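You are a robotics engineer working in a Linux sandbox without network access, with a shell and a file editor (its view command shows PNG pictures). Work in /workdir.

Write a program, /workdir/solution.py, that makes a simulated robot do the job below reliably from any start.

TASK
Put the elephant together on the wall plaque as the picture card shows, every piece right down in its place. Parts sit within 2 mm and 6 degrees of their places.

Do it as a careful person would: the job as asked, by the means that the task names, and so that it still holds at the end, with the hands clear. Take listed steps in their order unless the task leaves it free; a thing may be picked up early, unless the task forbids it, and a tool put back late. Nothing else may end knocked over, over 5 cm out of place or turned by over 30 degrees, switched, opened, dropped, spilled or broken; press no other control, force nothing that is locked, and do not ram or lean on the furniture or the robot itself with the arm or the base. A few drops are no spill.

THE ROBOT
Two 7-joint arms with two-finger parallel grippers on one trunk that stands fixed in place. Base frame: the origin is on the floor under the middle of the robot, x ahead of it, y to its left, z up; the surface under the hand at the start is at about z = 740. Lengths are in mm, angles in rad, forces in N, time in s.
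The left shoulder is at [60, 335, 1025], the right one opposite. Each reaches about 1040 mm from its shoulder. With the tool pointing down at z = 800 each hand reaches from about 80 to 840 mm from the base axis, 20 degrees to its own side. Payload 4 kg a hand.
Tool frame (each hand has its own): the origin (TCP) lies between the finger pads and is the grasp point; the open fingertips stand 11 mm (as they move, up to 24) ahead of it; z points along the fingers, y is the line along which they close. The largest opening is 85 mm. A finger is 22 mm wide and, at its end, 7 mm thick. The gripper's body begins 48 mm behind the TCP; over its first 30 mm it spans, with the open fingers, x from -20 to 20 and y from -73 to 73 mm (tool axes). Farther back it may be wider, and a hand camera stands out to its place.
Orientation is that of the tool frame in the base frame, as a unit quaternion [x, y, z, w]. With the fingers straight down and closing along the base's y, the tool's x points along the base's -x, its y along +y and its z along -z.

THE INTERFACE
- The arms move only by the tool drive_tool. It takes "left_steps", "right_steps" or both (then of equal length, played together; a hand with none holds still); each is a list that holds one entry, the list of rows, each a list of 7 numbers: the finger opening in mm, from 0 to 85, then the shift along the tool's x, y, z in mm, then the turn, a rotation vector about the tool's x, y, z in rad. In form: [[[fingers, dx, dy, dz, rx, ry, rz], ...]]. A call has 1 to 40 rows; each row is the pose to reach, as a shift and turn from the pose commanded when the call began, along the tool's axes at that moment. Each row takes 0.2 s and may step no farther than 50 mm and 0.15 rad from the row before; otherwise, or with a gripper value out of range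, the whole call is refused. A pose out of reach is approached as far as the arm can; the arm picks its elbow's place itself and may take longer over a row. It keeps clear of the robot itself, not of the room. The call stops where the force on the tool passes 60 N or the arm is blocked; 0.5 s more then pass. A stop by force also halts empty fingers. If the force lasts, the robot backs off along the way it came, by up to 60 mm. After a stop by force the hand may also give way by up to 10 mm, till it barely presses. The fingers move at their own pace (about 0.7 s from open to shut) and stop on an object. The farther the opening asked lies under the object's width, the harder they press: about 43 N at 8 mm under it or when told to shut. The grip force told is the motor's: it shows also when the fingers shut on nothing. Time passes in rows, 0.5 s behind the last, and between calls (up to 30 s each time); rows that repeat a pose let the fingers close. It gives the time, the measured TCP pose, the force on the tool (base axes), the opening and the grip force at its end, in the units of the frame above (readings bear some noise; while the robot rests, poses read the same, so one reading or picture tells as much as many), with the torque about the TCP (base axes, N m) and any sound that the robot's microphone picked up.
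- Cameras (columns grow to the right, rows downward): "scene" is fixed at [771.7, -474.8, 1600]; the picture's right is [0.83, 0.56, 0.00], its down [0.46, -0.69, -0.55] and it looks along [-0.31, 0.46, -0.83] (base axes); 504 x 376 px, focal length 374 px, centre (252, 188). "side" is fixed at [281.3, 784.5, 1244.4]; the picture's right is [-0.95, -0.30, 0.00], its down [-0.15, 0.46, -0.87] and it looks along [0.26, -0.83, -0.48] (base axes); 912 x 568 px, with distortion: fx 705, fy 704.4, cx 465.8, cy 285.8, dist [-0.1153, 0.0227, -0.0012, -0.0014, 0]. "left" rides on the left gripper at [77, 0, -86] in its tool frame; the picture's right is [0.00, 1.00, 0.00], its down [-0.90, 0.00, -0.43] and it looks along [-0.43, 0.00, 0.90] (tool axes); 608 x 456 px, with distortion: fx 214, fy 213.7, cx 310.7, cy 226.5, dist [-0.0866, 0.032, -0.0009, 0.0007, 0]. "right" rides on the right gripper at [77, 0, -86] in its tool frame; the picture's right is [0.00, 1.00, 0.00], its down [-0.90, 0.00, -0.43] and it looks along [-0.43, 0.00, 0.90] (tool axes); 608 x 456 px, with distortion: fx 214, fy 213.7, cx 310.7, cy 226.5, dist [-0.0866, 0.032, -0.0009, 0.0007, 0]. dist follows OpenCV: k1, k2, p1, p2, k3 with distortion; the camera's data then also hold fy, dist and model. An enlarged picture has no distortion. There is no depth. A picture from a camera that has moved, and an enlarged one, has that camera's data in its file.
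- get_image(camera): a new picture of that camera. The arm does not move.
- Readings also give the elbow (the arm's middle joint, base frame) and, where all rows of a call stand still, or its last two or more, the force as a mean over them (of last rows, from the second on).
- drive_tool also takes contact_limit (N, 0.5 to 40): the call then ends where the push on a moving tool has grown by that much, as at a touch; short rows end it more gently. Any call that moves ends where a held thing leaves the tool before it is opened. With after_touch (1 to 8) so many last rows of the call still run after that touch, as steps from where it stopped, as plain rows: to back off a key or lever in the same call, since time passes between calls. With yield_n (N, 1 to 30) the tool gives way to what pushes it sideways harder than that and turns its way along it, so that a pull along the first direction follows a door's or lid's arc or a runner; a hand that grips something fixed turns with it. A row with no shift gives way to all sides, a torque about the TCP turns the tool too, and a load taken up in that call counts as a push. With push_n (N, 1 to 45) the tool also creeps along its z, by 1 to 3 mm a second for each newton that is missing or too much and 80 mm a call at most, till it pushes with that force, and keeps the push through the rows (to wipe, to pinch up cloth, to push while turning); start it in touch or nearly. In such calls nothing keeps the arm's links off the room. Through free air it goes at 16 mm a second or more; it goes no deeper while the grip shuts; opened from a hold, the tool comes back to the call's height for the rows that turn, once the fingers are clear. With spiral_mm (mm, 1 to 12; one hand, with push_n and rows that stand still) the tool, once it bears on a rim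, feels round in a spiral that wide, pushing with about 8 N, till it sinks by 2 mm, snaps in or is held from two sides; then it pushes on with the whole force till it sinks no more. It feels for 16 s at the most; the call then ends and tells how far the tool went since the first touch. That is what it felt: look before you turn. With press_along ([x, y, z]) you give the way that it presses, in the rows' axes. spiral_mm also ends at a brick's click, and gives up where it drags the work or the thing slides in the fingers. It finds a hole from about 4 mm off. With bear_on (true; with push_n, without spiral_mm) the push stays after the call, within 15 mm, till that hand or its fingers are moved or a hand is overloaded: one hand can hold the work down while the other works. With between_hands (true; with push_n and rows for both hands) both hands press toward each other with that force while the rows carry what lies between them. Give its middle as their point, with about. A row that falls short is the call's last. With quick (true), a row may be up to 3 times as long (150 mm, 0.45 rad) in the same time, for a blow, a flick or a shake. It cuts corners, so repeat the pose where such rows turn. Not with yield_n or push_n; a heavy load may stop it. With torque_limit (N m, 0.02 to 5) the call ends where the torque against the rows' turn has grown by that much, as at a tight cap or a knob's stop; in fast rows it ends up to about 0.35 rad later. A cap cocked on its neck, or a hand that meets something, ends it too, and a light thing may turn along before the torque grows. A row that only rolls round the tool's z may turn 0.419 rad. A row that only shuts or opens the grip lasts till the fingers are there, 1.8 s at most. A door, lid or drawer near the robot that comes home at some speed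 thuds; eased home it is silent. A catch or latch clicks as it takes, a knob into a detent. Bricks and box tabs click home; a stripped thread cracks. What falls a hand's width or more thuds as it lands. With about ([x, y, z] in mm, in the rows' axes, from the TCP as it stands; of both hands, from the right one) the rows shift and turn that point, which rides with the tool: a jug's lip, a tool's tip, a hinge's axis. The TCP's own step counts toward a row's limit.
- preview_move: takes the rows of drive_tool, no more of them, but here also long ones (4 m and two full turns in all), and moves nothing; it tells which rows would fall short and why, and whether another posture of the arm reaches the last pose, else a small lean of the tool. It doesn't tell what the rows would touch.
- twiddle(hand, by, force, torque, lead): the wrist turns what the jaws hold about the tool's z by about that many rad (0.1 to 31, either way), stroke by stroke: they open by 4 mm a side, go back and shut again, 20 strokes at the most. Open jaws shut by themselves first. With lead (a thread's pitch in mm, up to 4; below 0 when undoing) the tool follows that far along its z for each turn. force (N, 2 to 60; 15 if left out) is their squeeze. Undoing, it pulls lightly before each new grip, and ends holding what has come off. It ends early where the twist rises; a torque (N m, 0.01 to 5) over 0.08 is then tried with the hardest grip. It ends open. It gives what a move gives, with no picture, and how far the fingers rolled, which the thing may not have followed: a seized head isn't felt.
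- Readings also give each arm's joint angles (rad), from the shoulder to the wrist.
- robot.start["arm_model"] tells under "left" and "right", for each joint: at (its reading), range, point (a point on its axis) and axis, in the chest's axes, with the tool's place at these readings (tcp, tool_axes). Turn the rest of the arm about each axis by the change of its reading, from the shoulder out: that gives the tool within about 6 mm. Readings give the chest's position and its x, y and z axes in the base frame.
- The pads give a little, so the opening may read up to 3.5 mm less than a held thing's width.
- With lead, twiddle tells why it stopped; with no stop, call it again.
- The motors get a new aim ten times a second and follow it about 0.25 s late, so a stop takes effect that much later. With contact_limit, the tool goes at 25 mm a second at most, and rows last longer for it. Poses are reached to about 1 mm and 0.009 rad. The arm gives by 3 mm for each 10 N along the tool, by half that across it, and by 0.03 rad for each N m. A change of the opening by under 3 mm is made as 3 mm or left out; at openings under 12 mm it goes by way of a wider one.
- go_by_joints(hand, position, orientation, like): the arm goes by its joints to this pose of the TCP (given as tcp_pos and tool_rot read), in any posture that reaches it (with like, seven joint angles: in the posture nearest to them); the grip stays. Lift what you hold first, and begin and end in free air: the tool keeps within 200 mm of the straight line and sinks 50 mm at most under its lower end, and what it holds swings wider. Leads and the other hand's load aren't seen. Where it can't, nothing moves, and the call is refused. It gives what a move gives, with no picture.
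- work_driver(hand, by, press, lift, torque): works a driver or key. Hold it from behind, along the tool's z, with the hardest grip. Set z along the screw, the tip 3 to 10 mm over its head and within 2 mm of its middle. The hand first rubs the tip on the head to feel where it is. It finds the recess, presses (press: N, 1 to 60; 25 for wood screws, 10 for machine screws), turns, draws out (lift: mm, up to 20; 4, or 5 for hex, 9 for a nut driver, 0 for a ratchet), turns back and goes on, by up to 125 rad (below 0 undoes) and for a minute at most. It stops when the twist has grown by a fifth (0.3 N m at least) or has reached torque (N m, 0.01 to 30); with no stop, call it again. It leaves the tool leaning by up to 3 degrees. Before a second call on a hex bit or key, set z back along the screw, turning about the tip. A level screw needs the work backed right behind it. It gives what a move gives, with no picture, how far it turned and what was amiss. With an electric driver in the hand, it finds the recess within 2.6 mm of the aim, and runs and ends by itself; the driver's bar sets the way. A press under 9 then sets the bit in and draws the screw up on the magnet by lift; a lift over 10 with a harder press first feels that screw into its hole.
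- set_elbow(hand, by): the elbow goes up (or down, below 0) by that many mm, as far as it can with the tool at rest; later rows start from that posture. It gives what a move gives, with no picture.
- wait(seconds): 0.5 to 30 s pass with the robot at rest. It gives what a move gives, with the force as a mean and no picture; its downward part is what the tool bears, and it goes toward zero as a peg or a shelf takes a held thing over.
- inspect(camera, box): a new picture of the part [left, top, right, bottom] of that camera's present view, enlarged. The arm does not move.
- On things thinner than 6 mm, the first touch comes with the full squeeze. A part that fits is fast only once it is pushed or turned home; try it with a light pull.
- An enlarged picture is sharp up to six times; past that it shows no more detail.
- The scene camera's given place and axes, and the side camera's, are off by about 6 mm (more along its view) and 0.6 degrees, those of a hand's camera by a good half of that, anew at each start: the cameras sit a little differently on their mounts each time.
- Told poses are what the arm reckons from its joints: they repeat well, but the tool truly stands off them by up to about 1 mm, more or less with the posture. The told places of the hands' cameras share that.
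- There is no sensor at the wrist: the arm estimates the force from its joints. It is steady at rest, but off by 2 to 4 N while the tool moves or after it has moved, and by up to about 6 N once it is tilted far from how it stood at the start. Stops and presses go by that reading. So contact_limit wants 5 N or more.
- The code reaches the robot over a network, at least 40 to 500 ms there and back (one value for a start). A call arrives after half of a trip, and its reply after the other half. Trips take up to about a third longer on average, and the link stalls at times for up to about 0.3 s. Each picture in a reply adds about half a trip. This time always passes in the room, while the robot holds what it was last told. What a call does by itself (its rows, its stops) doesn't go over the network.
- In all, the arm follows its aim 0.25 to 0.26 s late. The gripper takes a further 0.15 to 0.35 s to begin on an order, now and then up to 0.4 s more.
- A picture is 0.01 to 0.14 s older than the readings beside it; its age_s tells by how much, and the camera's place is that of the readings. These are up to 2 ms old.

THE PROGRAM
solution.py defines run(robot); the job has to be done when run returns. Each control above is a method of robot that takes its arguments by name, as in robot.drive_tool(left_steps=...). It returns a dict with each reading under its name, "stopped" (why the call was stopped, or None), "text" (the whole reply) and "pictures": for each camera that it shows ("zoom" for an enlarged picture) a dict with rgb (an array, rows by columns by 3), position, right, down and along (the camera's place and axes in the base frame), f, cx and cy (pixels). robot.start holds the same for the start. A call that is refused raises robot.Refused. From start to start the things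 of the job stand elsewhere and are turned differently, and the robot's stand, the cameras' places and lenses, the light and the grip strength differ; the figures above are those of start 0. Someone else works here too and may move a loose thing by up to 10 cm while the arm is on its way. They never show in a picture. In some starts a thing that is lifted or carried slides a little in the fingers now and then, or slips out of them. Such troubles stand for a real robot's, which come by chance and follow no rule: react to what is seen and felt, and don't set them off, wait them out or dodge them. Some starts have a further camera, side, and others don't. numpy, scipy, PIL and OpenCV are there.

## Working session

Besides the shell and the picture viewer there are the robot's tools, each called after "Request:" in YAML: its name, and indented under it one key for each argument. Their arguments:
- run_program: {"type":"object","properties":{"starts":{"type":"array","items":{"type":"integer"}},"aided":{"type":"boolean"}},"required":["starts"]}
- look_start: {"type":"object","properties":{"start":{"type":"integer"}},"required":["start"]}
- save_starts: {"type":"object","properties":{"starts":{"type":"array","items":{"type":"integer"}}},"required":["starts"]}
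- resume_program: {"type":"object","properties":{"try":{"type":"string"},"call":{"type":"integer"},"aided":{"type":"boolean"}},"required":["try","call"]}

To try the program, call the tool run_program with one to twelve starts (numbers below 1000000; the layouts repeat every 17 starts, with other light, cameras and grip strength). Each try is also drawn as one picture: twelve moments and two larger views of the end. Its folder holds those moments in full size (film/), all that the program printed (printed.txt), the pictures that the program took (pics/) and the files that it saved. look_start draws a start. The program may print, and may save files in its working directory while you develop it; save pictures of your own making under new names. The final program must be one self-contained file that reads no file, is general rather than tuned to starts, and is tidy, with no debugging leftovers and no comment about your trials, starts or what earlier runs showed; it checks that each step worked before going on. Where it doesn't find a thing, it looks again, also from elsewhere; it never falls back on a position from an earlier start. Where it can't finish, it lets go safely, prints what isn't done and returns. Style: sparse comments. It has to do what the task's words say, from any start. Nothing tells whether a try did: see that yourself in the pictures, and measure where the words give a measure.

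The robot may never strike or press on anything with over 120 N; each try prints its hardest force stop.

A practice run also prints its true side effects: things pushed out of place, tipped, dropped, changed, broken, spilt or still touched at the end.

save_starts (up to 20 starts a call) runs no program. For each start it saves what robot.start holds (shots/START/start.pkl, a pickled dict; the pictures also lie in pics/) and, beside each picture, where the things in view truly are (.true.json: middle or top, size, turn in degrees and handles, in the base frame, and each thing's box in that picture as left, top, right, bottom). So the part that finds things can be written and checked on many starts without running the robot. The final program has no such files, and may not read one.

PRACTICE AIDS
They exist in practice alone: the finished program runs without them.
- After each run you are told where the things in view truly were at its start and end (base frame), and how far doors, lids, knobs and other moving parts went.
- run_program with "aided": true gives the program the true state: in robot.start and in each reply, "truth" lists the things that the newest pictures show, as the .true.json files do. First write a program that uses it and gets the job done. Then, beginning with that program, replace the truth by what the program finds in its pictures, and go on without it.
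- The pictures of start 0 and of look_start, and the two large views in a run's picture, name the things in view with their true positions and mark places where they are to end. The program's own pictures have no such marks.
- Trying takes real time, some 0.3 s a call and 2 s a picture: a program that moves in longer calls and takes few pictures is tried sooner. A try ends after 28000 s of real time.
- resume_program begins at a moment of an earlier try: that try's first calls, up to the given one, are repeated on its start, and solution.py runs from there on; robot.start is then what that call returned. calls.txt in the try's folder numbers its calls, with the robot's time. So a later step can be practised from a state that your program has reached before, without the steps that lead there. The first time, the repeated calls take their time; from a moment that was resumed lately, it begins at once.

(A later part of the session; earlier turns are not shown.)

```bash
cd /workdir && sed -n 150,400p src/a_head.py; cat src/b_models.py
```

```text
    links = np.vstack([np.linspace(a, b, 5)[1:] for a, b in zip(joints, joints[1:])])
    half = np.vstack([finger, grid((-20, 0, 20), (0, 18, 36), [-48]),
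                      *(links + (x, 0, 0) for x in np.linspace(-20, 20, 5))])
    return np.vstack([half, half * (1, -1, 1), HAND])


# ---------------------------------------------------------------- the things

# Points on boundaries of a thing's own colour: place, direction along and out, and the width of
# the mark that they belong to.
Edges = namedtuple("Edges", "at along out size")
Grasp = namedtuple("Grasp", "cost tool width")


def flat_edges(xy, normals, z, size):
    out = at_height(normals, 0)
    return Edges(at_height(xy, z), np.cross(UP, out), out, np.full(len(xy), float(size)))


def join(parts):
    return Edges(*map(np.concatenate, zip(*parts)))


def select(edges, keep):
    return Edges(*(field[keep] for field in edges))


class Piece:
    """A painted prism. Its frame is in the middle of its underside, with the plaque's axes.

    pinches are (x, y, closing direction in degrees, cost). The piece rests at z = floor and is
    guided by its recess, pegs or socket over the last `entry` mm.
    """

    def __init__(self, name, pinches, outline=None, colour="orange", height=17.0, floor=-6.0,
                 entry=6.0, base=None, paint=(), pegs=()):
        outline = points(name) if outline is None else outline
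        moments = cv2.moments(outline.astype(np.float32))
        centre = np.array([moments["m10"], moments["m01"]]) / moments["m00"]
        self.name, self.colour, self.height = name, colour, height
        self.entry, self.base = entry, base
        self.home = pose((*centre, floor))
        self.area = moments["m00"]
        self.outline, self.normals = ring(outline - centre)
        self.round = np.ptp(np.linalg.norm(self.outline, axis=1)) < 0.5
        self.tipping = math.atan2((self.outline @ circle((0, 0), 1).T).max(0).min(), height / 2)
        self.paint = [(kind, mark - centre) for kind, mark in paint]
        self.pegs = [circle(peg - centre, 2.5, 8) for peg in pegs]
        self.points = np.vstack([at_height(self.outline[::3], z) for z in (0, height)])
        self.middle = pose(UP * height / 2)
        self.marks = []
        for kind, mark in self.paint:
            xy, normals = ring(mark, 0.7 if self.round else 1.0)
            inner = depth_in(self.outline, xy) > 1.6
            if kind != "hole":
                size = min(cv2.minAreaRect(mark.astype(np.float32))[1])
                self.marks.append(flat_edges(xy[inner], -normals[inner], height, size))
        self.grasps = [grasp for pinch in pinches for grasp in self.grasps_at(*pinch)]
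        self.grasps += self.face_grasps()
        self.pose, self.seated = None, False

    def centre(self, T=None):
        return ((self.pose if T is None else T) @ self.middle)[:3, 3]

    def attitudes(self, upset):
        """Turns in which the piece may lie, each with the height of its middle over the support."""
        def angles(count):
            return np.arange(count) * 2 * math.pi / count

        leans = [(0, 0, 0)]
        if upset:
            leans += [(math.pi, 0, 0)] + [
                (lean * math.cos(way), lean * math.sin(way), 0)
                for lean in (0.35, 0.7, 1.15, math.pi / 2, 2.0)
                for way in angles(1 if self.round else 12)]
        for lean in leans:
            turn = pose(turn=lean)
            height = -apply(turn, self.points - self.middle[:3, 3])[:, 2].min()
            for yaw in angles(1 if self.round and abs(turn[2, 2]) > 0.99 else 24 if upset else 60):
                yield pose(turn=yaw * UP) @ turn, height

    def edges(self, eye):
        """Silhouette and paint edges as seen from a point in the piece's frame."""
        h, c, out = self.height, CHAMFER, at_height(self.normals, 0)
        corners = np.array([(-c, h), (0, h - c), (0, c), (-c, 0)])
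        faces = unit(np.array([(0, 1), (1, 1), (1, 0), (1, -1), (0, -1.0)]))
        seen_from = at_height(((eye[:2] - self.outline) * self.normals).sum(1)[:, None], eye[2])
        facing = seen_from @ faces.T > (corners[[0, 0, 1, 2, 3]] * faces).sum(1)
        parts = list(self.marks) if eye[2] > h + 0.3 * np.linalg.norm(eye[:2]) else []
        for k, (inset, z) in enumerate(corners):
            rim = flat_edges(self.outline + inset * self.normals, self.normals, z, np.inf)
            across, upward = faces[k] + faces[k + 1]
            rim = rim._replace(out=unit(across * out + upward * UP))
            parts.append(select(rim, facing[:, k] != facing[:, k + 1]))
        for i in np.flatnonzero(facing[:, 2] != np.roll(facing[:, 2], 1)):
            line = grid(self.outline[i, :1], self.outline[i, 1:], np.arange(2.5, h - 2, 1.5))
            parts.append(Edges(line, 0 * line + UP, 0 * line + out[i], np.full(len(line), np.inf)))
        edges = join(parts)
        if self.round:
            behind_mirror = unit(edges.at[:, :2]) @ unit(eye - h * UP)[:2] < -0.12
            return select(edges, ~behind_mirror | (edges.at[:, 2] < h - c))
        return edges

    def draw(self, canvas, view, T):
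        eye = apply(np.linalg.inv(T), view.eye)
        low, high = (view.project(apply(T, at_height(self.outline, z))) for z in (0, self.height))
        facing = ((eye[:2] - self.outline) * self.normals).sum(1) > 0
        cuts = np.flatnonzero(facing != np.roll(facing, 1))
        for first, last in zip(cuts, np.roll(cuts, -1)):
            wall = np.arange(first, first + (last - first) % len(low) + 1) % len(low)
            fill(canvas, np.vstack([low[wall], high[wall[::-1]]]))
        fill(canvas, low)
        fill(canvas, high)

    def labels(self, view, T, shape):
        """A picture of the piece: 1 for its own colour, 2 for yellow paint, 3 for other marks."""
        canvas = np.zeros(shape, np.uint8)
        self.draw(canvas, view, T)
        if apply(np.linalg.inv(T), view.eye)[2] > self.height:
            for kind, mark in self.paint:
                if np.ptp(mark[:, 0]) > 4:
                    fill(canvas, view.project(apply(T, at_height(mark, self.height))),
                         2 if kind == "yellow" else 3)
        return canvas

    def grasps_at(self, x, y, direction, cost):
        """Tool poses that close on the outline near a point; the steep ones can turn it over."""
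        middle = pose((x - self.home[0, 3], y - self.home[1, 3], 0),
                      math.radians(direction - 90) * UP)
        along, across = ((self.outline - middle[:2, 3]) @ middle[:2, :2]).T
        across = across[np.abs(along) <= 11]
        middle, width = middle @ pose((0, (across.min() + across.max()) / 2, 0)), np.ptp(across)
        free = self.entry + 2 if self.height > self.entry else 2
        deep = min(10, -along.min(), along.max())
        # Pitch, height of the fingertips' middle, how far they reach past the point, and cost.
        ways = [(0, free, 0, 0), (0, self.height - 5.5, 0, 1.5), (0.15, free + 1.1, 0, 1.5),
                (0.3, free + 2.8, 0, 3), (0.7, 10, 0, 6), (0.7, 11, -3, 7),
                (math.pi / 2, 12, deep - 2, 9), (math.pi / 2, 12, deep - 3.2, 10),
                (math.pi - 0.7, self.height - 10, 0, 6)]
        for (size, z, past, extra), yaw in itertools.product(ways, (0, math.pi)):
            for pitch in {size, -size}:
                tips = middle @ tool_pose(z * UP, yaw) @ pose(turn=(0, pitch, 0))
                yield Grasp(cost + extra, tips @ pose((past - fingertip(width - 1)) * UP), width)

    def face_grasps(self):
        """Tool poses that close on the two faces, for a piece that lies on its side."""
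        ways = circle((0, 0), 1, 120)
        heights = (self.outline @ ways.T).max(0)
        stable = heights == minimum_filter1d(heights, 7, mode="wrap")
        chosen = np.flatnonzero(stable | (np.arange(len(ways)) % 5 == 0))
        for k, side, aside in itertools.product(chosen, (UP, -UP), (0, -18, 18)):
            down = np.r_[ways[k], 0]
            axes = pose(self.middle[:3, 3], np.transpose([np.cross(side, down), side, down]))
            along, _, depth = (at_height(self.outline, 0) @ axes[:3, :3]).T
            top = depth[np.abs(along - aside) < 6].min(initial=np.inf)
            # The fingertips stay so high that the piece meets the board first when it is leant.
            high = min(14, heights[k] - 13 - top)
            for bite, extra in ((high, 0), (7, 3)):
                if bite > 3.5 and np.isfinite(top):
                    yield Grasp(2 + extra + 3.5 * (not stable[k]) + abs(aside) / 20,
                                axes @ pose((aside, 0, top + bite - fingertip(self.height))),
                                self.height)


def elephant():
    """The pieces in the order in which they go on; the slim ones need room for the fingers."""
    def dots(centres, radius, kind="mark"):
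        return [(kind, circle(centre, radius, 24)) for centre in centres]

    def leg(side, pinches):
        return Piece(side + " leg", pinches, paint=[("yellow", points(side + " band")),
                                                    *dots(points(side + " toes"), 2.8)])

    tail = Piece("tail", [(91, 4, 17, 0), (93, -6, 10, 0.5), (85, 16, 30, 1), (94, -14, 7, 2),
                          (89, 3.4, 107, 3), (89, 3.4, 110, 3)],
                 paint=[("mark", points("tuft"))])
    trunk = Piece("trunk", [(-102, 37, -10, 0), (-101, 44, -2, 1)])
    head = Piece("head", [(-49.3, 29, angle, 0) for angle in range(2, 180, 20)],
                 paint=[("yellow", points("cap")), ("mark", points("eye")),
                        *dots(points("cap dots"), 1.2)], pegs=points("head pegs"))
    body = Piece("body", [(23, 16, 90, 0), (34, 16, 90, 1), (10, 16, 91, 1)],
                 pegs=points("body pegs"))
    front = leg("front", [(-11, -40, -1, 0), (-11, -46, -1, 1), (-11, -39, 88, 2)])
    hind = leg("hind", [(65, -44, 20, 0), (67, -50, 19, 1), (63, -38, 100, 2)])
    on_pegs = dict(height=10.0, floor=11.0, entry=PEG_HEIGHT)
    ear = Piece("ear", [(-33.5, 28, 7, 0), (-33.5, 23, 2, 1), (-35, 25, 93, 3)], colour="red",
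                paint=dots(points("ear dots"), 0.9) + dots(points("head pegs"), 2.9, "hole"),
                base=head, **on_pegs)
    socket = (25.0, 13.6)
    cloth = Piece("saddle cloth", [(25, 21, 0, 0), (25, 14, 0, 1), (25, 29, 0, 1), (25, 19, 90, 3)],
                  paint=dots(circle(socket, DOT_RING, 18), 1.24) + dots([socket], 10.4, "hole")
                  + dots(points("body pegs"), 2.9, "hole"), colour="yellow", base=body, **on_pegs)
    boss = Piece("mirror boss", [(*socket, angle, 0) for angle in range(0, 180, 15)],
                 outline=circle(socket, 10), colour="green", height=19.0, floor=11.0, entry=10.0,
                 base=cloth, paint=dots([socket], 7.6))
    return [tail, trunk, head, body, front, hind, ear, cloth, boss]


class Plaque:
    """The plaque's face, known by its border, the rims of its recesses and two rows of dots."""
    name, colour = "plaque", "teal"
    outline, height, pegs, round = RECTANGLE * PLAQUE_SIZE, 0.0, (), False

    def __init__(self, pieces):
        recesses = [(p.outline + p.home[:2, 3] + RIM_WIDTH * p.normals, p.normals)
                    for p in pieces if p.base is None]
        not_teal = [rim for rim, _ in recesses] + [points("painted legs")]
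        parts = [flat_edges(*ring(RECTANGLE * (PLAQUE_SIZE - 0.3), 4.0), 0, np.inf)]
        for rim, normals in recesses:
            keep = np.all([depth_in(other, rim + 2 * normals) < 0 for other in not_teal], 0)
            parts.append(flat_edges(rim[keep][::2], -normals[keep][::2], 0, np.inf))
        for centre in itertools.product(np.linspace(-113, 113, 29), (-78, 78)):
            xy, normals = ring(circle(centre, 1.75), 1.5)
            parts.append(flat_edges(xy, -normals, 0, 3.5))
        self.all_edges = join(parts)
        self.pose = None

    def edges(self, eye):
        return self.all_edges
```

```bash
cd /workdir && cat src/c_vision.py
```

```text
# ---------------------------------------------------------------- seeing

def white_balance(rgb):
    """Gains that give the paler half of a picture of the board the board's own tint."""
    colours = rgb[rgb.max(2) < 250] + 1
    pale = colours[colours.min(1) >= np.median(colours.min(1))]
    return np.median(BOARD_TINT * pale[:, :1] / pale, 0).astype(np.float32)


def has_colour(rgb, colour, faded=False):
    """Which pixels have the colour; faded lets in what glare or sheen makes of it."""
    log = np.log(rgb + 8.0)
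    a, b = log[..., 0] - log[..., 1], log[..., 1] - log[..., 2]
    warm = (a - 0.4 * b > 0.16) & (a > 0.3) & (rgb[..., 0] - rgb[..., 1] > 18)
    bright = rgb[..., 0] > 205
    if colour == "orange":
        pale = bright & (a + b > 0.47) if faded else (rgb[..., 0] > 238) & (b > 0.38)
        return warm | pale & (a > 0.1) & (b < 0.55 + a)
    if colour == "red":
        return warm & ((b < 0.3 * a) | (a - 0.45 * b > 0.6))
    if colour == "yellow":
        pale = b > 0.36 if faded else bright & (b > 0.3 + 3 * np.maximum(a, 0))
        return (pale | (b > 0.68)) & (a > -0.1) & (a < 0.45 * b)
    if colour == "green":
        return (a < (0.25 * b - 0.1 if faded else -0.15)) & (b > 0.12 - 0.2 * a)
    return (a < -0.15) & (b < 0.12 - 0.2 * a)


# A view, with masks of the gripper and of things that have the sought colour, and what is about.
Sight = namedtuple("Sight", "view gripper alike relief")


class View:
    """An undistorted picture, the camera's pose, and the gripper that shows in it."""

    def __init__(self, rgb, focal, centre, camera, tool, opening):
        self.rgb, self.focal, self.centre = rgb, focal, np.asarray(centre, float)
        self.camera, self.tool, self.opening = camera, tool, opening

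    @property
    def eye(self):
        return self.camera[:3, 3]

    def moved(self, T):
        return View(self.rgb, self.focal, self.centre, T @ self.camera, T @ self.tool, self.opening)

    def project(self, world):
        local = (world - self.eye) @ self.camera[:3, :3]
        return local[..., :2] / np.maximum(local[..., 2:], 5) * self.focal + self.centre

    def ground(self, pixel, z):
        ray = (pixel - self.centre) / self.focal @ self.camera[:3, :2].T + self.camera[:3, 2]
        return self.eye + ray * (z - self.eye[2]) / np.minimum(ray[..., 2:], -1e-3)

    def scale(self, point):
        return self.focal / max((point - self.eye) @ self.camera[:3, 2], 5)

    def contains(self, pixels, margin):
        size = np.array(self.rgb.shape[1::-1])
        return np.all((pixels > margin) & (pixels < size - 1 - margin), -1)

    def blank(self):
        return np.zeros(self.rgb.shape[:2], np.uint8)

    def gripper_mask(self):
        mask = self.blank()
        parts = [np.vstack([finger_points(self.opening, side), grid((-18, 18), [30 * side], [-48])])
                 for side in (1, -1)]
        for part in parts + [grid((-20, 20), (-73, 73), (-48, -60))]:
            pixels = self.project(apply(self.tool, part)).astype(np.float32)
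            fill(mask, cv2.convexHull(pixels)[:, 0])
        return grow(mask, self.focal / 70)

    def cut(self, corner, size, factor):
        """A rescaled part of this view, and the matrix that cuts it out."""
        warp = np.c_[factor * np.eye(2), -factor * np.asarray(corner)]
        smooth = cv2.GaussianBlur(self.rgb, (0, 0), 0.35 / factor)
        rgb = cv2.warpAffine(smooth, warp, tuple(int(v * factor) for v in size))
        return View(rgb, self.focal * factor, (self.centre - corner) * factor, self.camera,
                    self.tool, self.opening), warp


def grow(mask, radius):
    width = 2 * max(1, round(radius)) + 1
    return cv2.dilate(mask, cv2.getStructuringElement(cv2.MORPH_ELLIPSE, (width, width)))


def edge_offsets(view, colour, pixels, normals, scale, reach):
    """How far along each normal the colour really ends, in pixels; nan where it does not."""
    step = max(0.4, 0.1 * scale)
    inner = round(max(scale, 3) / step)
    outer = round(max(1.2 * scale, 0.65 * reach * scale, 3.5) / step)
    span = round(max(reach * scale, 2.5) / step)
    ticks = np.arange(-span - 2 * inner, span + inner + outer + 1)
    where = (pixels[:, None] + ticks[:, None] * step * normals[:, None]).astype(np.float32)
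    profile = cv2.remap(view.rgb, where[..., 0], where[..., 1], cv2.INTER_LINEAR,
                        borderMode=cv2.BORDER_REPLICATE)
    k = np.arange(-span, span + 1) + span + 2 * inner
    drop = 0
    for faded in (False, True):
        total = np.cumsum(has_colour(profile, colour, faded), 1)
        before, after = total[:, k] - total[:, k - inner], total[:, k + outer] - total[:, k]
        drop = np.maximum(drop, before / inner - after / outer)
    best = np.argmax(drop - 0.2 * np.abs(ticks[k]) / span, 1)
    rows, rough = np.arange(len(pixels))[:, None], k[best][:, None]

    # Sharpen on the part of the inner colour that light and shade outside cannot change.
    inside = profile[rows, rough - np.arange(inner // 2, inner + inner // 2)].mean(1)
    outside = unit(profile[rows, rough + np.arange(inner // 2, outer + 1)].mean(1) + 1)
    weights = unit(inside - (inside * outside).sum(1, keepdims=True) * outside)
    signal = (profile * weights[:, None]).sum(2)
    fall = -gaussian_filter1d(signal, max(0.7 / step, 1.5), axis=1, order=1)
    near = np.arange(-inner, inner // 2 + 1)
    window = fall[rows, rough + near]
    peak = np.maximum(window - 0.6 * window.max(1, keepdims=True), 0) + 1e-9
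    offsets = (ticks[rough[:, 0]] + (peak * near).sum(1) / peak.sum(1)) * step
    return np.where(drop[rows[:, 0], best] > 0.45, offsets, np.nan)


def match_edges(thing, T, sight, reach):
    """Visible model edges with their picture normals and the pixels at which they are found."""
    view, gripper, alike, relief = sight
    eye = apply(np.linalg.inv(T), view.eye)
    edges = thing.edges(eye)
    world = apply(T, edges.at)
    pixels = view.project(world)
    scale = view.scale(T[:3, 3])
    along = unit(view.project(apply(T, edges.at + 0.1 * edges.along)) - pixels)
    normals = np.c_[along[:, 1], -along[:, 0]]
    outward = view.project(apply(T, edges.at + 0.1 * edges.out)) - pixels
    normals *= np.sign((outward * normals).sum(1, keepdims=True))
    keep = view.contains(pixels, 8) & (lookup(gripper, pixels) == 0)
    keep &= ~relief.hides(world, view.eye)
    keep &= (edges.size * scale * max(unit(eye)[2], 0.1) > 4.3) & (edges.size > 1.5 * reach)
    if isinstance(thing, Piece):
        label = thing.labels(view, T, alike.shape)
        beyond = lookup(alike | label, pixels + normals * (2 * scale + 1))
        keep &= np.isfinite(edges.size) | (beyond == 0)
        keep &= lookup(label, pixels - normals * max(1.3 * scale, 3)) == 1
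    at, pixels, normals = edges.at[keep], pixels[keep], normals[keep]
    if len(at):
        pixels += edge_offsets(view, thing.colour, pixels, normals, scale, reach)[:, None] * normals
    return at, normals, pixels, scale


def fit(thing, start, sights, spread, reach, frame=None):
    """Fit a pose to the edges in the sights; gives it and the share of the edges that agree.

    spread is the doubt in start, as shifts and turns in frame (by default the thing's own), and
    reach is how far off an edge is looked for.
    """
    frame = start if frame is None else frame
    local = np.linalg.inv(frame) @ start
    prior = np.diag(1 / np.square(spread))
    if thing.round:
        prior[3:, 3:] += 1e7 * np.outer(local[:3, 2], local[:3, 2])
    moved = frame
    for span in [reach, reach, max(reach * 0.7, 1), max(reach * 0.45, 1), 1.2, 1.0, 0.9]:
        matches = [(sight.view, *match_edges(thing, moved @ local, sight, span))
                   for sight in sights]
        for _ in range(3):
            hessian, gradient = prior.copy(), prior @ twist(np.linalg.inv(frame) @ moved)
            agree = []
            for view, at, normals, found, scale in matches:
                at = apply(local, at)
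                to_camera = np.linalg.inv(view.camera) @ moved
                seen = apply(to_camera, at)
                rays = seen[:, :2] / seen[:, 2:]
                error = ((rays * view.focal + view.centre - found) * normals).sum(1)
                error = np.nan_to_num(error, nan=1e4)
                slope = np.c_[normals, -(normals * rays).sum(1)] * view.focal / seen[:, 2:]
                slope = slope @ to_camera[:3, :3]
                jacobian = np.c_[slope, np.cross(at, slope)]
                noise = math.hypot(0.3, 0.12 * scale)
                limit = max(3 * noise, span * scale * (1.2 if span > 1.5 else 0.5))
                weight = 0.3 / noise ** 2 * np.maximum(1 - (error / limit) ** 2, 0) ** 2
                hessian += jacobian.T @ (jacobian * weight[:, None])
                gradient += jacobian.T @ (weight * error)
                agree.append(np.sum(np.abs(error) < 3 * noise) / max(len(error), 30))
            step = -np.linalg.solve(hessian, gradient)
            moved = moved @ pose(step[:3], step[3:])
    return moved @ local, min(agree)


def best_fit(fits):
    return max(fits, key=lambda result: result[1], default=(None, 0))


def template(piece, T, view, size):
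    """Weights for (own colour, maybe own colour, yellow) pixels, and the pixel of the origin."""
    shift = size / 2 - view.project(piece.centre(T))
    view = View(None, view.focal, view.centre + shift, view.camera, None, None)
    label = piece.labels(view, T, (size, size))
    halo = (grow(label, 3) > 0) & (label == 0)
    x, y, w, h = cv2.boundingRect(halo.astype(np.uint8))
    weights = np.dstack([-1.0 * halo - 1.5 * (label > 1), label == 1, 2.0 * (label == 2)])
    weights = weights[y:y + h, x:x + w].astype(np.float32)
    return weights / np.maximum(weights, 0).sum(), size / 2 - np.array([x, y])


def covered(sight):
    return (sight.gripper | grow(sight.alike, sight.view.focal / 150)) > 0


def patches(piece, sight):
    """Patches that might be the piece, as their border pixels and the height that they lie on."""
    view = sight.view
    own = (has_colour(view.rgb, piece.colour) & ~covered(sight)).astype(np.uint8)
    own = grow(cv2.morphologyEx(own, cv2.MORPH_OPEN, np.ones((2, 2), np.uint8)), view.focal / 150)
    for contour in cv2.findContours(own, cv2.RETR_EXTERNAL, cv2.CHAIN_APPROX_NONE)[0]:
        border = contour[:, 0]
        support = sight.relief.support(view.ground(border.mean(0), TABLE_Z + 25))
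        if support is not None:
            scale = view.scale(view.ground(border.mean(0), support))
            if (cv2.contourArea(contour) > 0.3 * piece.area * scale ** 2
                    and np.ptp(border, 0).max() < 260 * scale):
                yield border, support


def colour_layers(piece, sight, cloud):
    """A small view of some points, and its layers for the templates."""
    pixels, scale = sight.view.project(cloud), sight.view.scale(cloud.mean(0))
    margin = (12 + 0.4 * np.abs(piece.outline).max()) * scale
    part, warp = sight.view.cut(pixels.min(0) - margin, np.ptp(pixels, 0) + 2 * margin,
                                (1.6 if piece.round else 0.8) / scale)
    hidden = cv2.warpAffine(covered(sight).astype(np.uint8), warp, part.rgb.shape[1::-1],
                            borderValue=1) > 0
    sure = has_colour(part.rgb, piece.colour) & ~hidden
    layers = np.dstack([sure, sure + 0.6 * hidden, has_colour(part.rgb, "yellow")])
    return part, layers.astype(np.float32)


def best_match(piece, T, part, layers):
    """The score and the middle of the piece where it matches best, if it is shifted from T."""
    weights, origin = template(piece, T, part, 130)
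    if np.any(np.greater(weights.shape, layers.shape)):
        return np.r_[0, piece.centre(T)]
    _, score, _, corner = cv2.minMaxLoc(cv2.matchTemplate(layers, weights, cv2.TM_CCORR))
    return np.r_[score, part.ground(corner + origin, piece.centre(T)[2])]


def candidates(piece, sights, upset):
    """Rough poses of a piece on the patches of its colour, as (score, pose), best first."""
    view, found = sights[-1].view, []
    for border, support in patches(piece, sights[-1]):
        cloud = view.ground(border, support + piece.height / 2)
        parts = [colour_layers(piece, sight, cloud) for sight in sights]
        scored = []
        for turn, height in piece.attitudes(upset):
            attitude = turn @ np.linalg.inv(piece.middle)
            place = pose(view.ground(border.mean(0), support + height)) @ attitude
            score, *middle = np.mean([best_match(piece, place, *part) for part in parts], 0)
            scored.append((score, pose(middle) @ attitude))
        found += sorted(scored, key=lambda entry: -entry[0])[:14 if upset else 1]
    return sorted((entry for entry in found if entry[0] > 0.4), key=lambda entry: -entry[0])


def plaque_guesses(view):
    """Poses of teal rectangles of the plaque's size, either way round."""
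    z = TABLE_Z + BOARD_THICKNESS - BOARD_Z
    teal = has_colour(view.rgb, "teal").astype(np.uint8)
    teal = cv2.morphologyEx(teal, cv2.MORPH_OPEN, np.ones((2, 2), np.uint8))
    teal = cv2.morphologyEx(teal, cv2.MORPH_CLOSE, np.ones((5, 5), np.uint8))
    for contour in cv2.findContours(teal, cv2.RETR_EXTERNAL, cv2.CHAIN_APPROX_SIMPLE)[0]:
        flat = view.ground(contour[:, 0], z)[:, :2].astype(np.float32)
        centre, size, angle = cv2.minAreaRect(flat)
        if np.allclose(sorted(size, reverse=True), PLAQUE_SIZE, rtol=0.15):
            yaw = math.radians(angle + (90 if size[0] < size[1] else 0))
            yield from (pose((*centre, z), (yaw + half) * UP) for half in (0, math.pi))
```

```bash
cd /workdir && cat src/d_arm.py
```

```text
# ---------------------------------------------------------------- the arms

class Setback(Exception):
    """A step did not work out; the piece has to be looked for again."""


class Arm:
    def __init__(self, robot, hand):
        self.robot, self.hand, self.reply = robot, hand, robot.start
        self.side = 1 if hand == "left" else -1
        self.shoulder = np.add(robot.start["chest position"], (60, 335 * self.side, 0))
        self.aside = tool_pose(self.shoulder + (320, 105 * self.side, -15), self.side * 1.0)
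        lens = robot.start["pictures"][hand]
        self.lens = np.array([[lens["f"], 0, lens["cx"]], [0, lens["f"], lens["cy"]], [0, 0, 1]])
        self.distortion = np.array(lens.get("dist", np.zeros(5)), float)
        self.picture_size = np.array(lens["rgb"].shape[1::-1], float)
        self.mount = pose(CAMERA_AXES.T @ CAMERA_AT)
        self.offset = np.zeros(3)
        self.opening = 85.0
        self.held = self.grip = self.width = self.gains = None
        self.aim, self.cramped = self.tool, False

    def reading(self, name):
        return self.reply[f"{self.hand}_{name}"]

    @property
    def tool(self):
        return pose(self.offset + self.reading("tcp_pos"),
                    Rotation.from_quat(self.reading("tool_rot")).as_matrix())

    def wrist(self, T):
        return T[:3, 3] - WRIST_LENGTH * T[:3, 2] - self.shoulder

    def bearing(self, T):
        x, y, _ = self.wrist(T)
        return math.atan2(y, x)

    def winding(self, T, middle=math.pi - 0.27):
        """How far the last joint is turned from the stop at which the camera faces the robot."""
        turn = self.side * (yaw_and_lean(T)[0] - self.bearing(T))
        return middle + math.remainder(turn - middle, 2 * math.pi)

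    def reaches(self, T):
        wrist = self.wrist(T)
        span = np.linalg.norm(wrist)
        if not 320 < span < WRIST_REACH:
            return False
        droop = math.acos((span ** 2 + 314 ** 2 - 421 ** 2) / (2 * span * 314))
        hinge = unit(np.cross(UP, wrist))
        forearm = pose(turn=droop * hinge)[:3, :3] @ wrist / span
        # A hand that is not bent down from the forearm would make the wrist flip over.
        return (forearm @ T[:3, 2] > -0.3 and np.cross(hinge, forearm) @ T[:3, 2] > 0.2
                and 0.25 < self.winding(T) < 2 * math.pi - 0.75)

    def path(self, waypoints, step, turn):
        """Poses through the waypoints that turn the wrist the way round that it can go."""
        def state(T, winding):
            return np.r_[T[:3, 3], self.bearing(T) + self.side * winding, yaw_and_lean(T)[1]]

        last = state(self.tool, self.winding(self.tool, math.pi - self.reading("joint angles")[6]))
        poses = []
        for T in waypoints:
            change = state(T, self.winding(T)) - last
            count = max(np.linalg.norm(change[:3]) / step, np.linalg.norm(change[3:]) / turn)
            for share in np.linspace(0, 1, int(count) + 2)[1:]:
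                between = last + share * change
                poses.append(tool_pose(between[:3], between[3], between[4:]))
            last = last + change
        return poses

    def rows(self, poses):
        steps = np.array([twist(np.linalg.inv(self.aim) @ T) for T in poses])
        for before, turn in zip(steps[:, 3:], steps[1:, 3:]):
            if np.linalg.norm(turn - before) > math.pi:
                turn -= 2 * math.pi * unit(turn)
        return {f"{self.hand}_steps": [[[float(self.opening), *step] for step in steps.tolist()]]}

    def drive(self, poses, **options):
        """Run through the poses; True if the last one is reached."""
        self.reply = self.robot.drive_tool(**self.rows(poses), **options)
        miss = twist(np.linalg.inv(poses[-1]) @ self.tool)
        reached = np.linalg.norm(miss[:3]) < 2.5 and np.linalg.norm(miss[3:]) < 0.025
        free = reached and not self.reply["stopped"]
        self.aim = poses[-1] @ pose(0.3 * miss[:3], 0.3 * miss[3:]) if free else self.tool
        if self.held:
            self.held.pose = self.tool @ self.grip
            if self.reading("opening") < self.opening + 1.5:
                self.held = None
                raise Setback("it slipped out of the fingers")
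        return reached

    def move(self, *waypoints, step=40.0):
        for _ in range(3):
            poses = self.path(waypoints, step, 0.12) + [waypoints[-1]] * SETTLING_ROWS
            for first in range(0, len(poses), 24):
                reached = self.drive(poses[first:first + 24])
                if self.reply["stopped"]:
                    raise Setback("the arm was stopped on its way")
            if reached:
                return
            waypoints = waypoints[-1:]
        self.cramped = True
        raise Setback("the arm fell short")

    def uncramp(self):
        """Go aside by the joints, into a posture that leaves each of them room."""
        position, orientation = self.aside[:3, 3], Rotation.from_matrix(self.aside[:3, :3])
        try:
            self.reply = self.robot.go_by_joints(hand=self.hand, position=position.tolist(),
                                                 orientation=orientation.as_quat().tolist(),
                                                 like=EASY_POSTURE)
            self.aim, self.cramped = self.tool, False
        except self.robot.Refused:
            with contextlib.suppress(Setback):
                self.move(self.aside)

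    def lower(self, *waypoints, force=7.0):
        """Go on till the end or a touch; gives the way that is left."""
        self.drive(self.path(waypoints, 3.5, 0.12)[:40], contact_limit=force)
        return np.linalg.norm(waypoints[-1][:3, 3] - self.tool[:3, 3])

    def press(self, force):
        """Push straight down, circling a little so that nothing jams, and ease off again."""
        down = list(map(float, -self.tool[2, :3]))
        sway = [pose((x, y, 0)) @ self.tool for x, y in circle((0, 0), 0.8, 8)]
        self.drive([self.tool] * 2 + sway + [self.tool] * 2, push_n=force, press_along=down)
        self.drive([self.aim] * 5, push_n=3, press_along=down)

    def set_fingers(self, opening, rows=3):
        self.opening = float(np.clip(opening, 0, 85))
        self.drive([self.aim] * rows)

    def can_follow(self, waypoints):
        poses = self.path(waypoints, 250.0, 0.8)[:40]
        return "fall short" not in self.robot.preview_move(**self.rows(poses))["text"]

    def look(self, region=None, margin=12.0):
        """A picture enlarged to some points with a margin in mm, or else the whole view."""
        size, middle = self.picture_size, self.picture_size / 2
        if region is not None:
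            camera = self.tool @ pose(turn=CAMERA_AXES) @ self.mount
            seen = apply(np.linalg.inv(camera), region)
            seen[:, 2] = np.maximum(seen[:, 2], np.abs(seen[:, :2]).max(1) / 1.5)
            pixels, _ = cv2.projectPoints(seen, 0 * UP, 0 * UP, self.lens, self.distortion)
            border = margin * self.lens[0, 0] / seen[:, 2].mean()
            low = np.maximum(pixels.min((0, 1)) - border, 0)
            high = np.minimum(pixels.max((0, 1)) + border, size)
            size = size * np.clip(((high - low) / size).max(), 0.2, 1)
            middle = np.clip((low + high) / 2, size / 2, self.picture_size - size / 2)
        box = [int(v) for v in np.r_[middle - size / 2, middle + size / 2]]
        shot = self.robot.inspect(camera=self.hand, box=box)["pictures"]["zoom"]
        axes = Rotation.from_matrix(np.transpose([shot["right"], shot["down"], shot["along"]]))
        camera = pose(self.tool[:3, 3], axes.as_matrix()) @ self.mount
        rgb = cv2.GaussianBlur(np.asarray(shot["rgb"], np.float32), (0, 0), 0.7)
        if self.gains is None:
            self.gains = white_balance(rgb)
        centre = shot["cx"] - 0.5, shot["cy"] - 0.5
        return View(np.minimum(rgb * self.gains, 255), shot["f"], centre, camera, self.tool,
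                    self.reading("opening"))


class Relief:
    """Heights of the table, the card, the board and some things on it, grown by 2 mm."""
    CORNER = np.array([-550.0, -400.0])

    def __init__(self, board, things, card_span):
        self.to_board = np.linalg.inv(board)
        self.heights = np.full((800, 1100), BOARD_Z - BOARD_THICKNESS, np.float32)
        sides = [BOARD_X, BOARD_Y]
        self.add(board, RECTANGLE * np.ptp(sides, 1) + np.mean(sides, 1), BOARD_Z)
        for thing in things:
            if tilt(thing.pose) < 0.7:
                self.add(thing.pose, thing.outline, thing.height)
                for peg in thing.pegs:
                    self.add(thing.pose, peg, thing.height + PEG_HEIGHT)
            else:
                cloud = apply(self.to_board @ thing.pose, thing.points)
                hull = cv2.convexHull(cloud[:, :2].astype(np.float32))[:, 0]
                self.add(board, hull, cloud[:, 2].max())
        self.top = self.heights.max()
        y, x = np.ogrid[:800, :1100]
        beside_card = (x + self.CORNER[0] < card_span[0]) | (x + self.CORNER[0] > card_span[1])
        behind = y + self.CORNER[1] - CARD_FOOT - 80 * beside_card
        card = BOARD_Z - BOARD_THICKNESS + CARD_SLOPE * behind
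        self.heights = grow(np.maximum(self.heights, card.astype(np.float32)), 2)

    def add(self, T, polygon, z):
        face = apply(self.to_board @ T, at_height(polygon, z))
        layer = np.full_like(self.heights, -1e3)
        fill(layer, face[:, :2] - self.CORNER, float(face[:, 2].max()))
        np.maximum(self.heights, layer, out=self.heights)

    def gaps(self, cloud):
        cloud = apply(self.to_board, cloud)
        return cloud[:, 2] - lookup(self.heights, cloud[:, :2] - self.CORNER)

    def clearance(self, T, cloud):
        return self.gaps(apply(T, cloud)).min()

    def hides(self, cloud, eye):
        rays = unit(eye - cloud)
        return np.any([self.gaps(cloud + way * rays) < -2 for way in (1, 4, 8, 13, 20, 30)], 0)

    def support(self, point):
        """The height on which a piece would lie there; None off the working area."""
        x, y, _ = apply(self.to_board, point)
        if abs(x) < 520 and -300 < y < CARD_FOOT + 35:
            return point[2] - np.median(self.gaps(patch(point, 8)))
        return None
```

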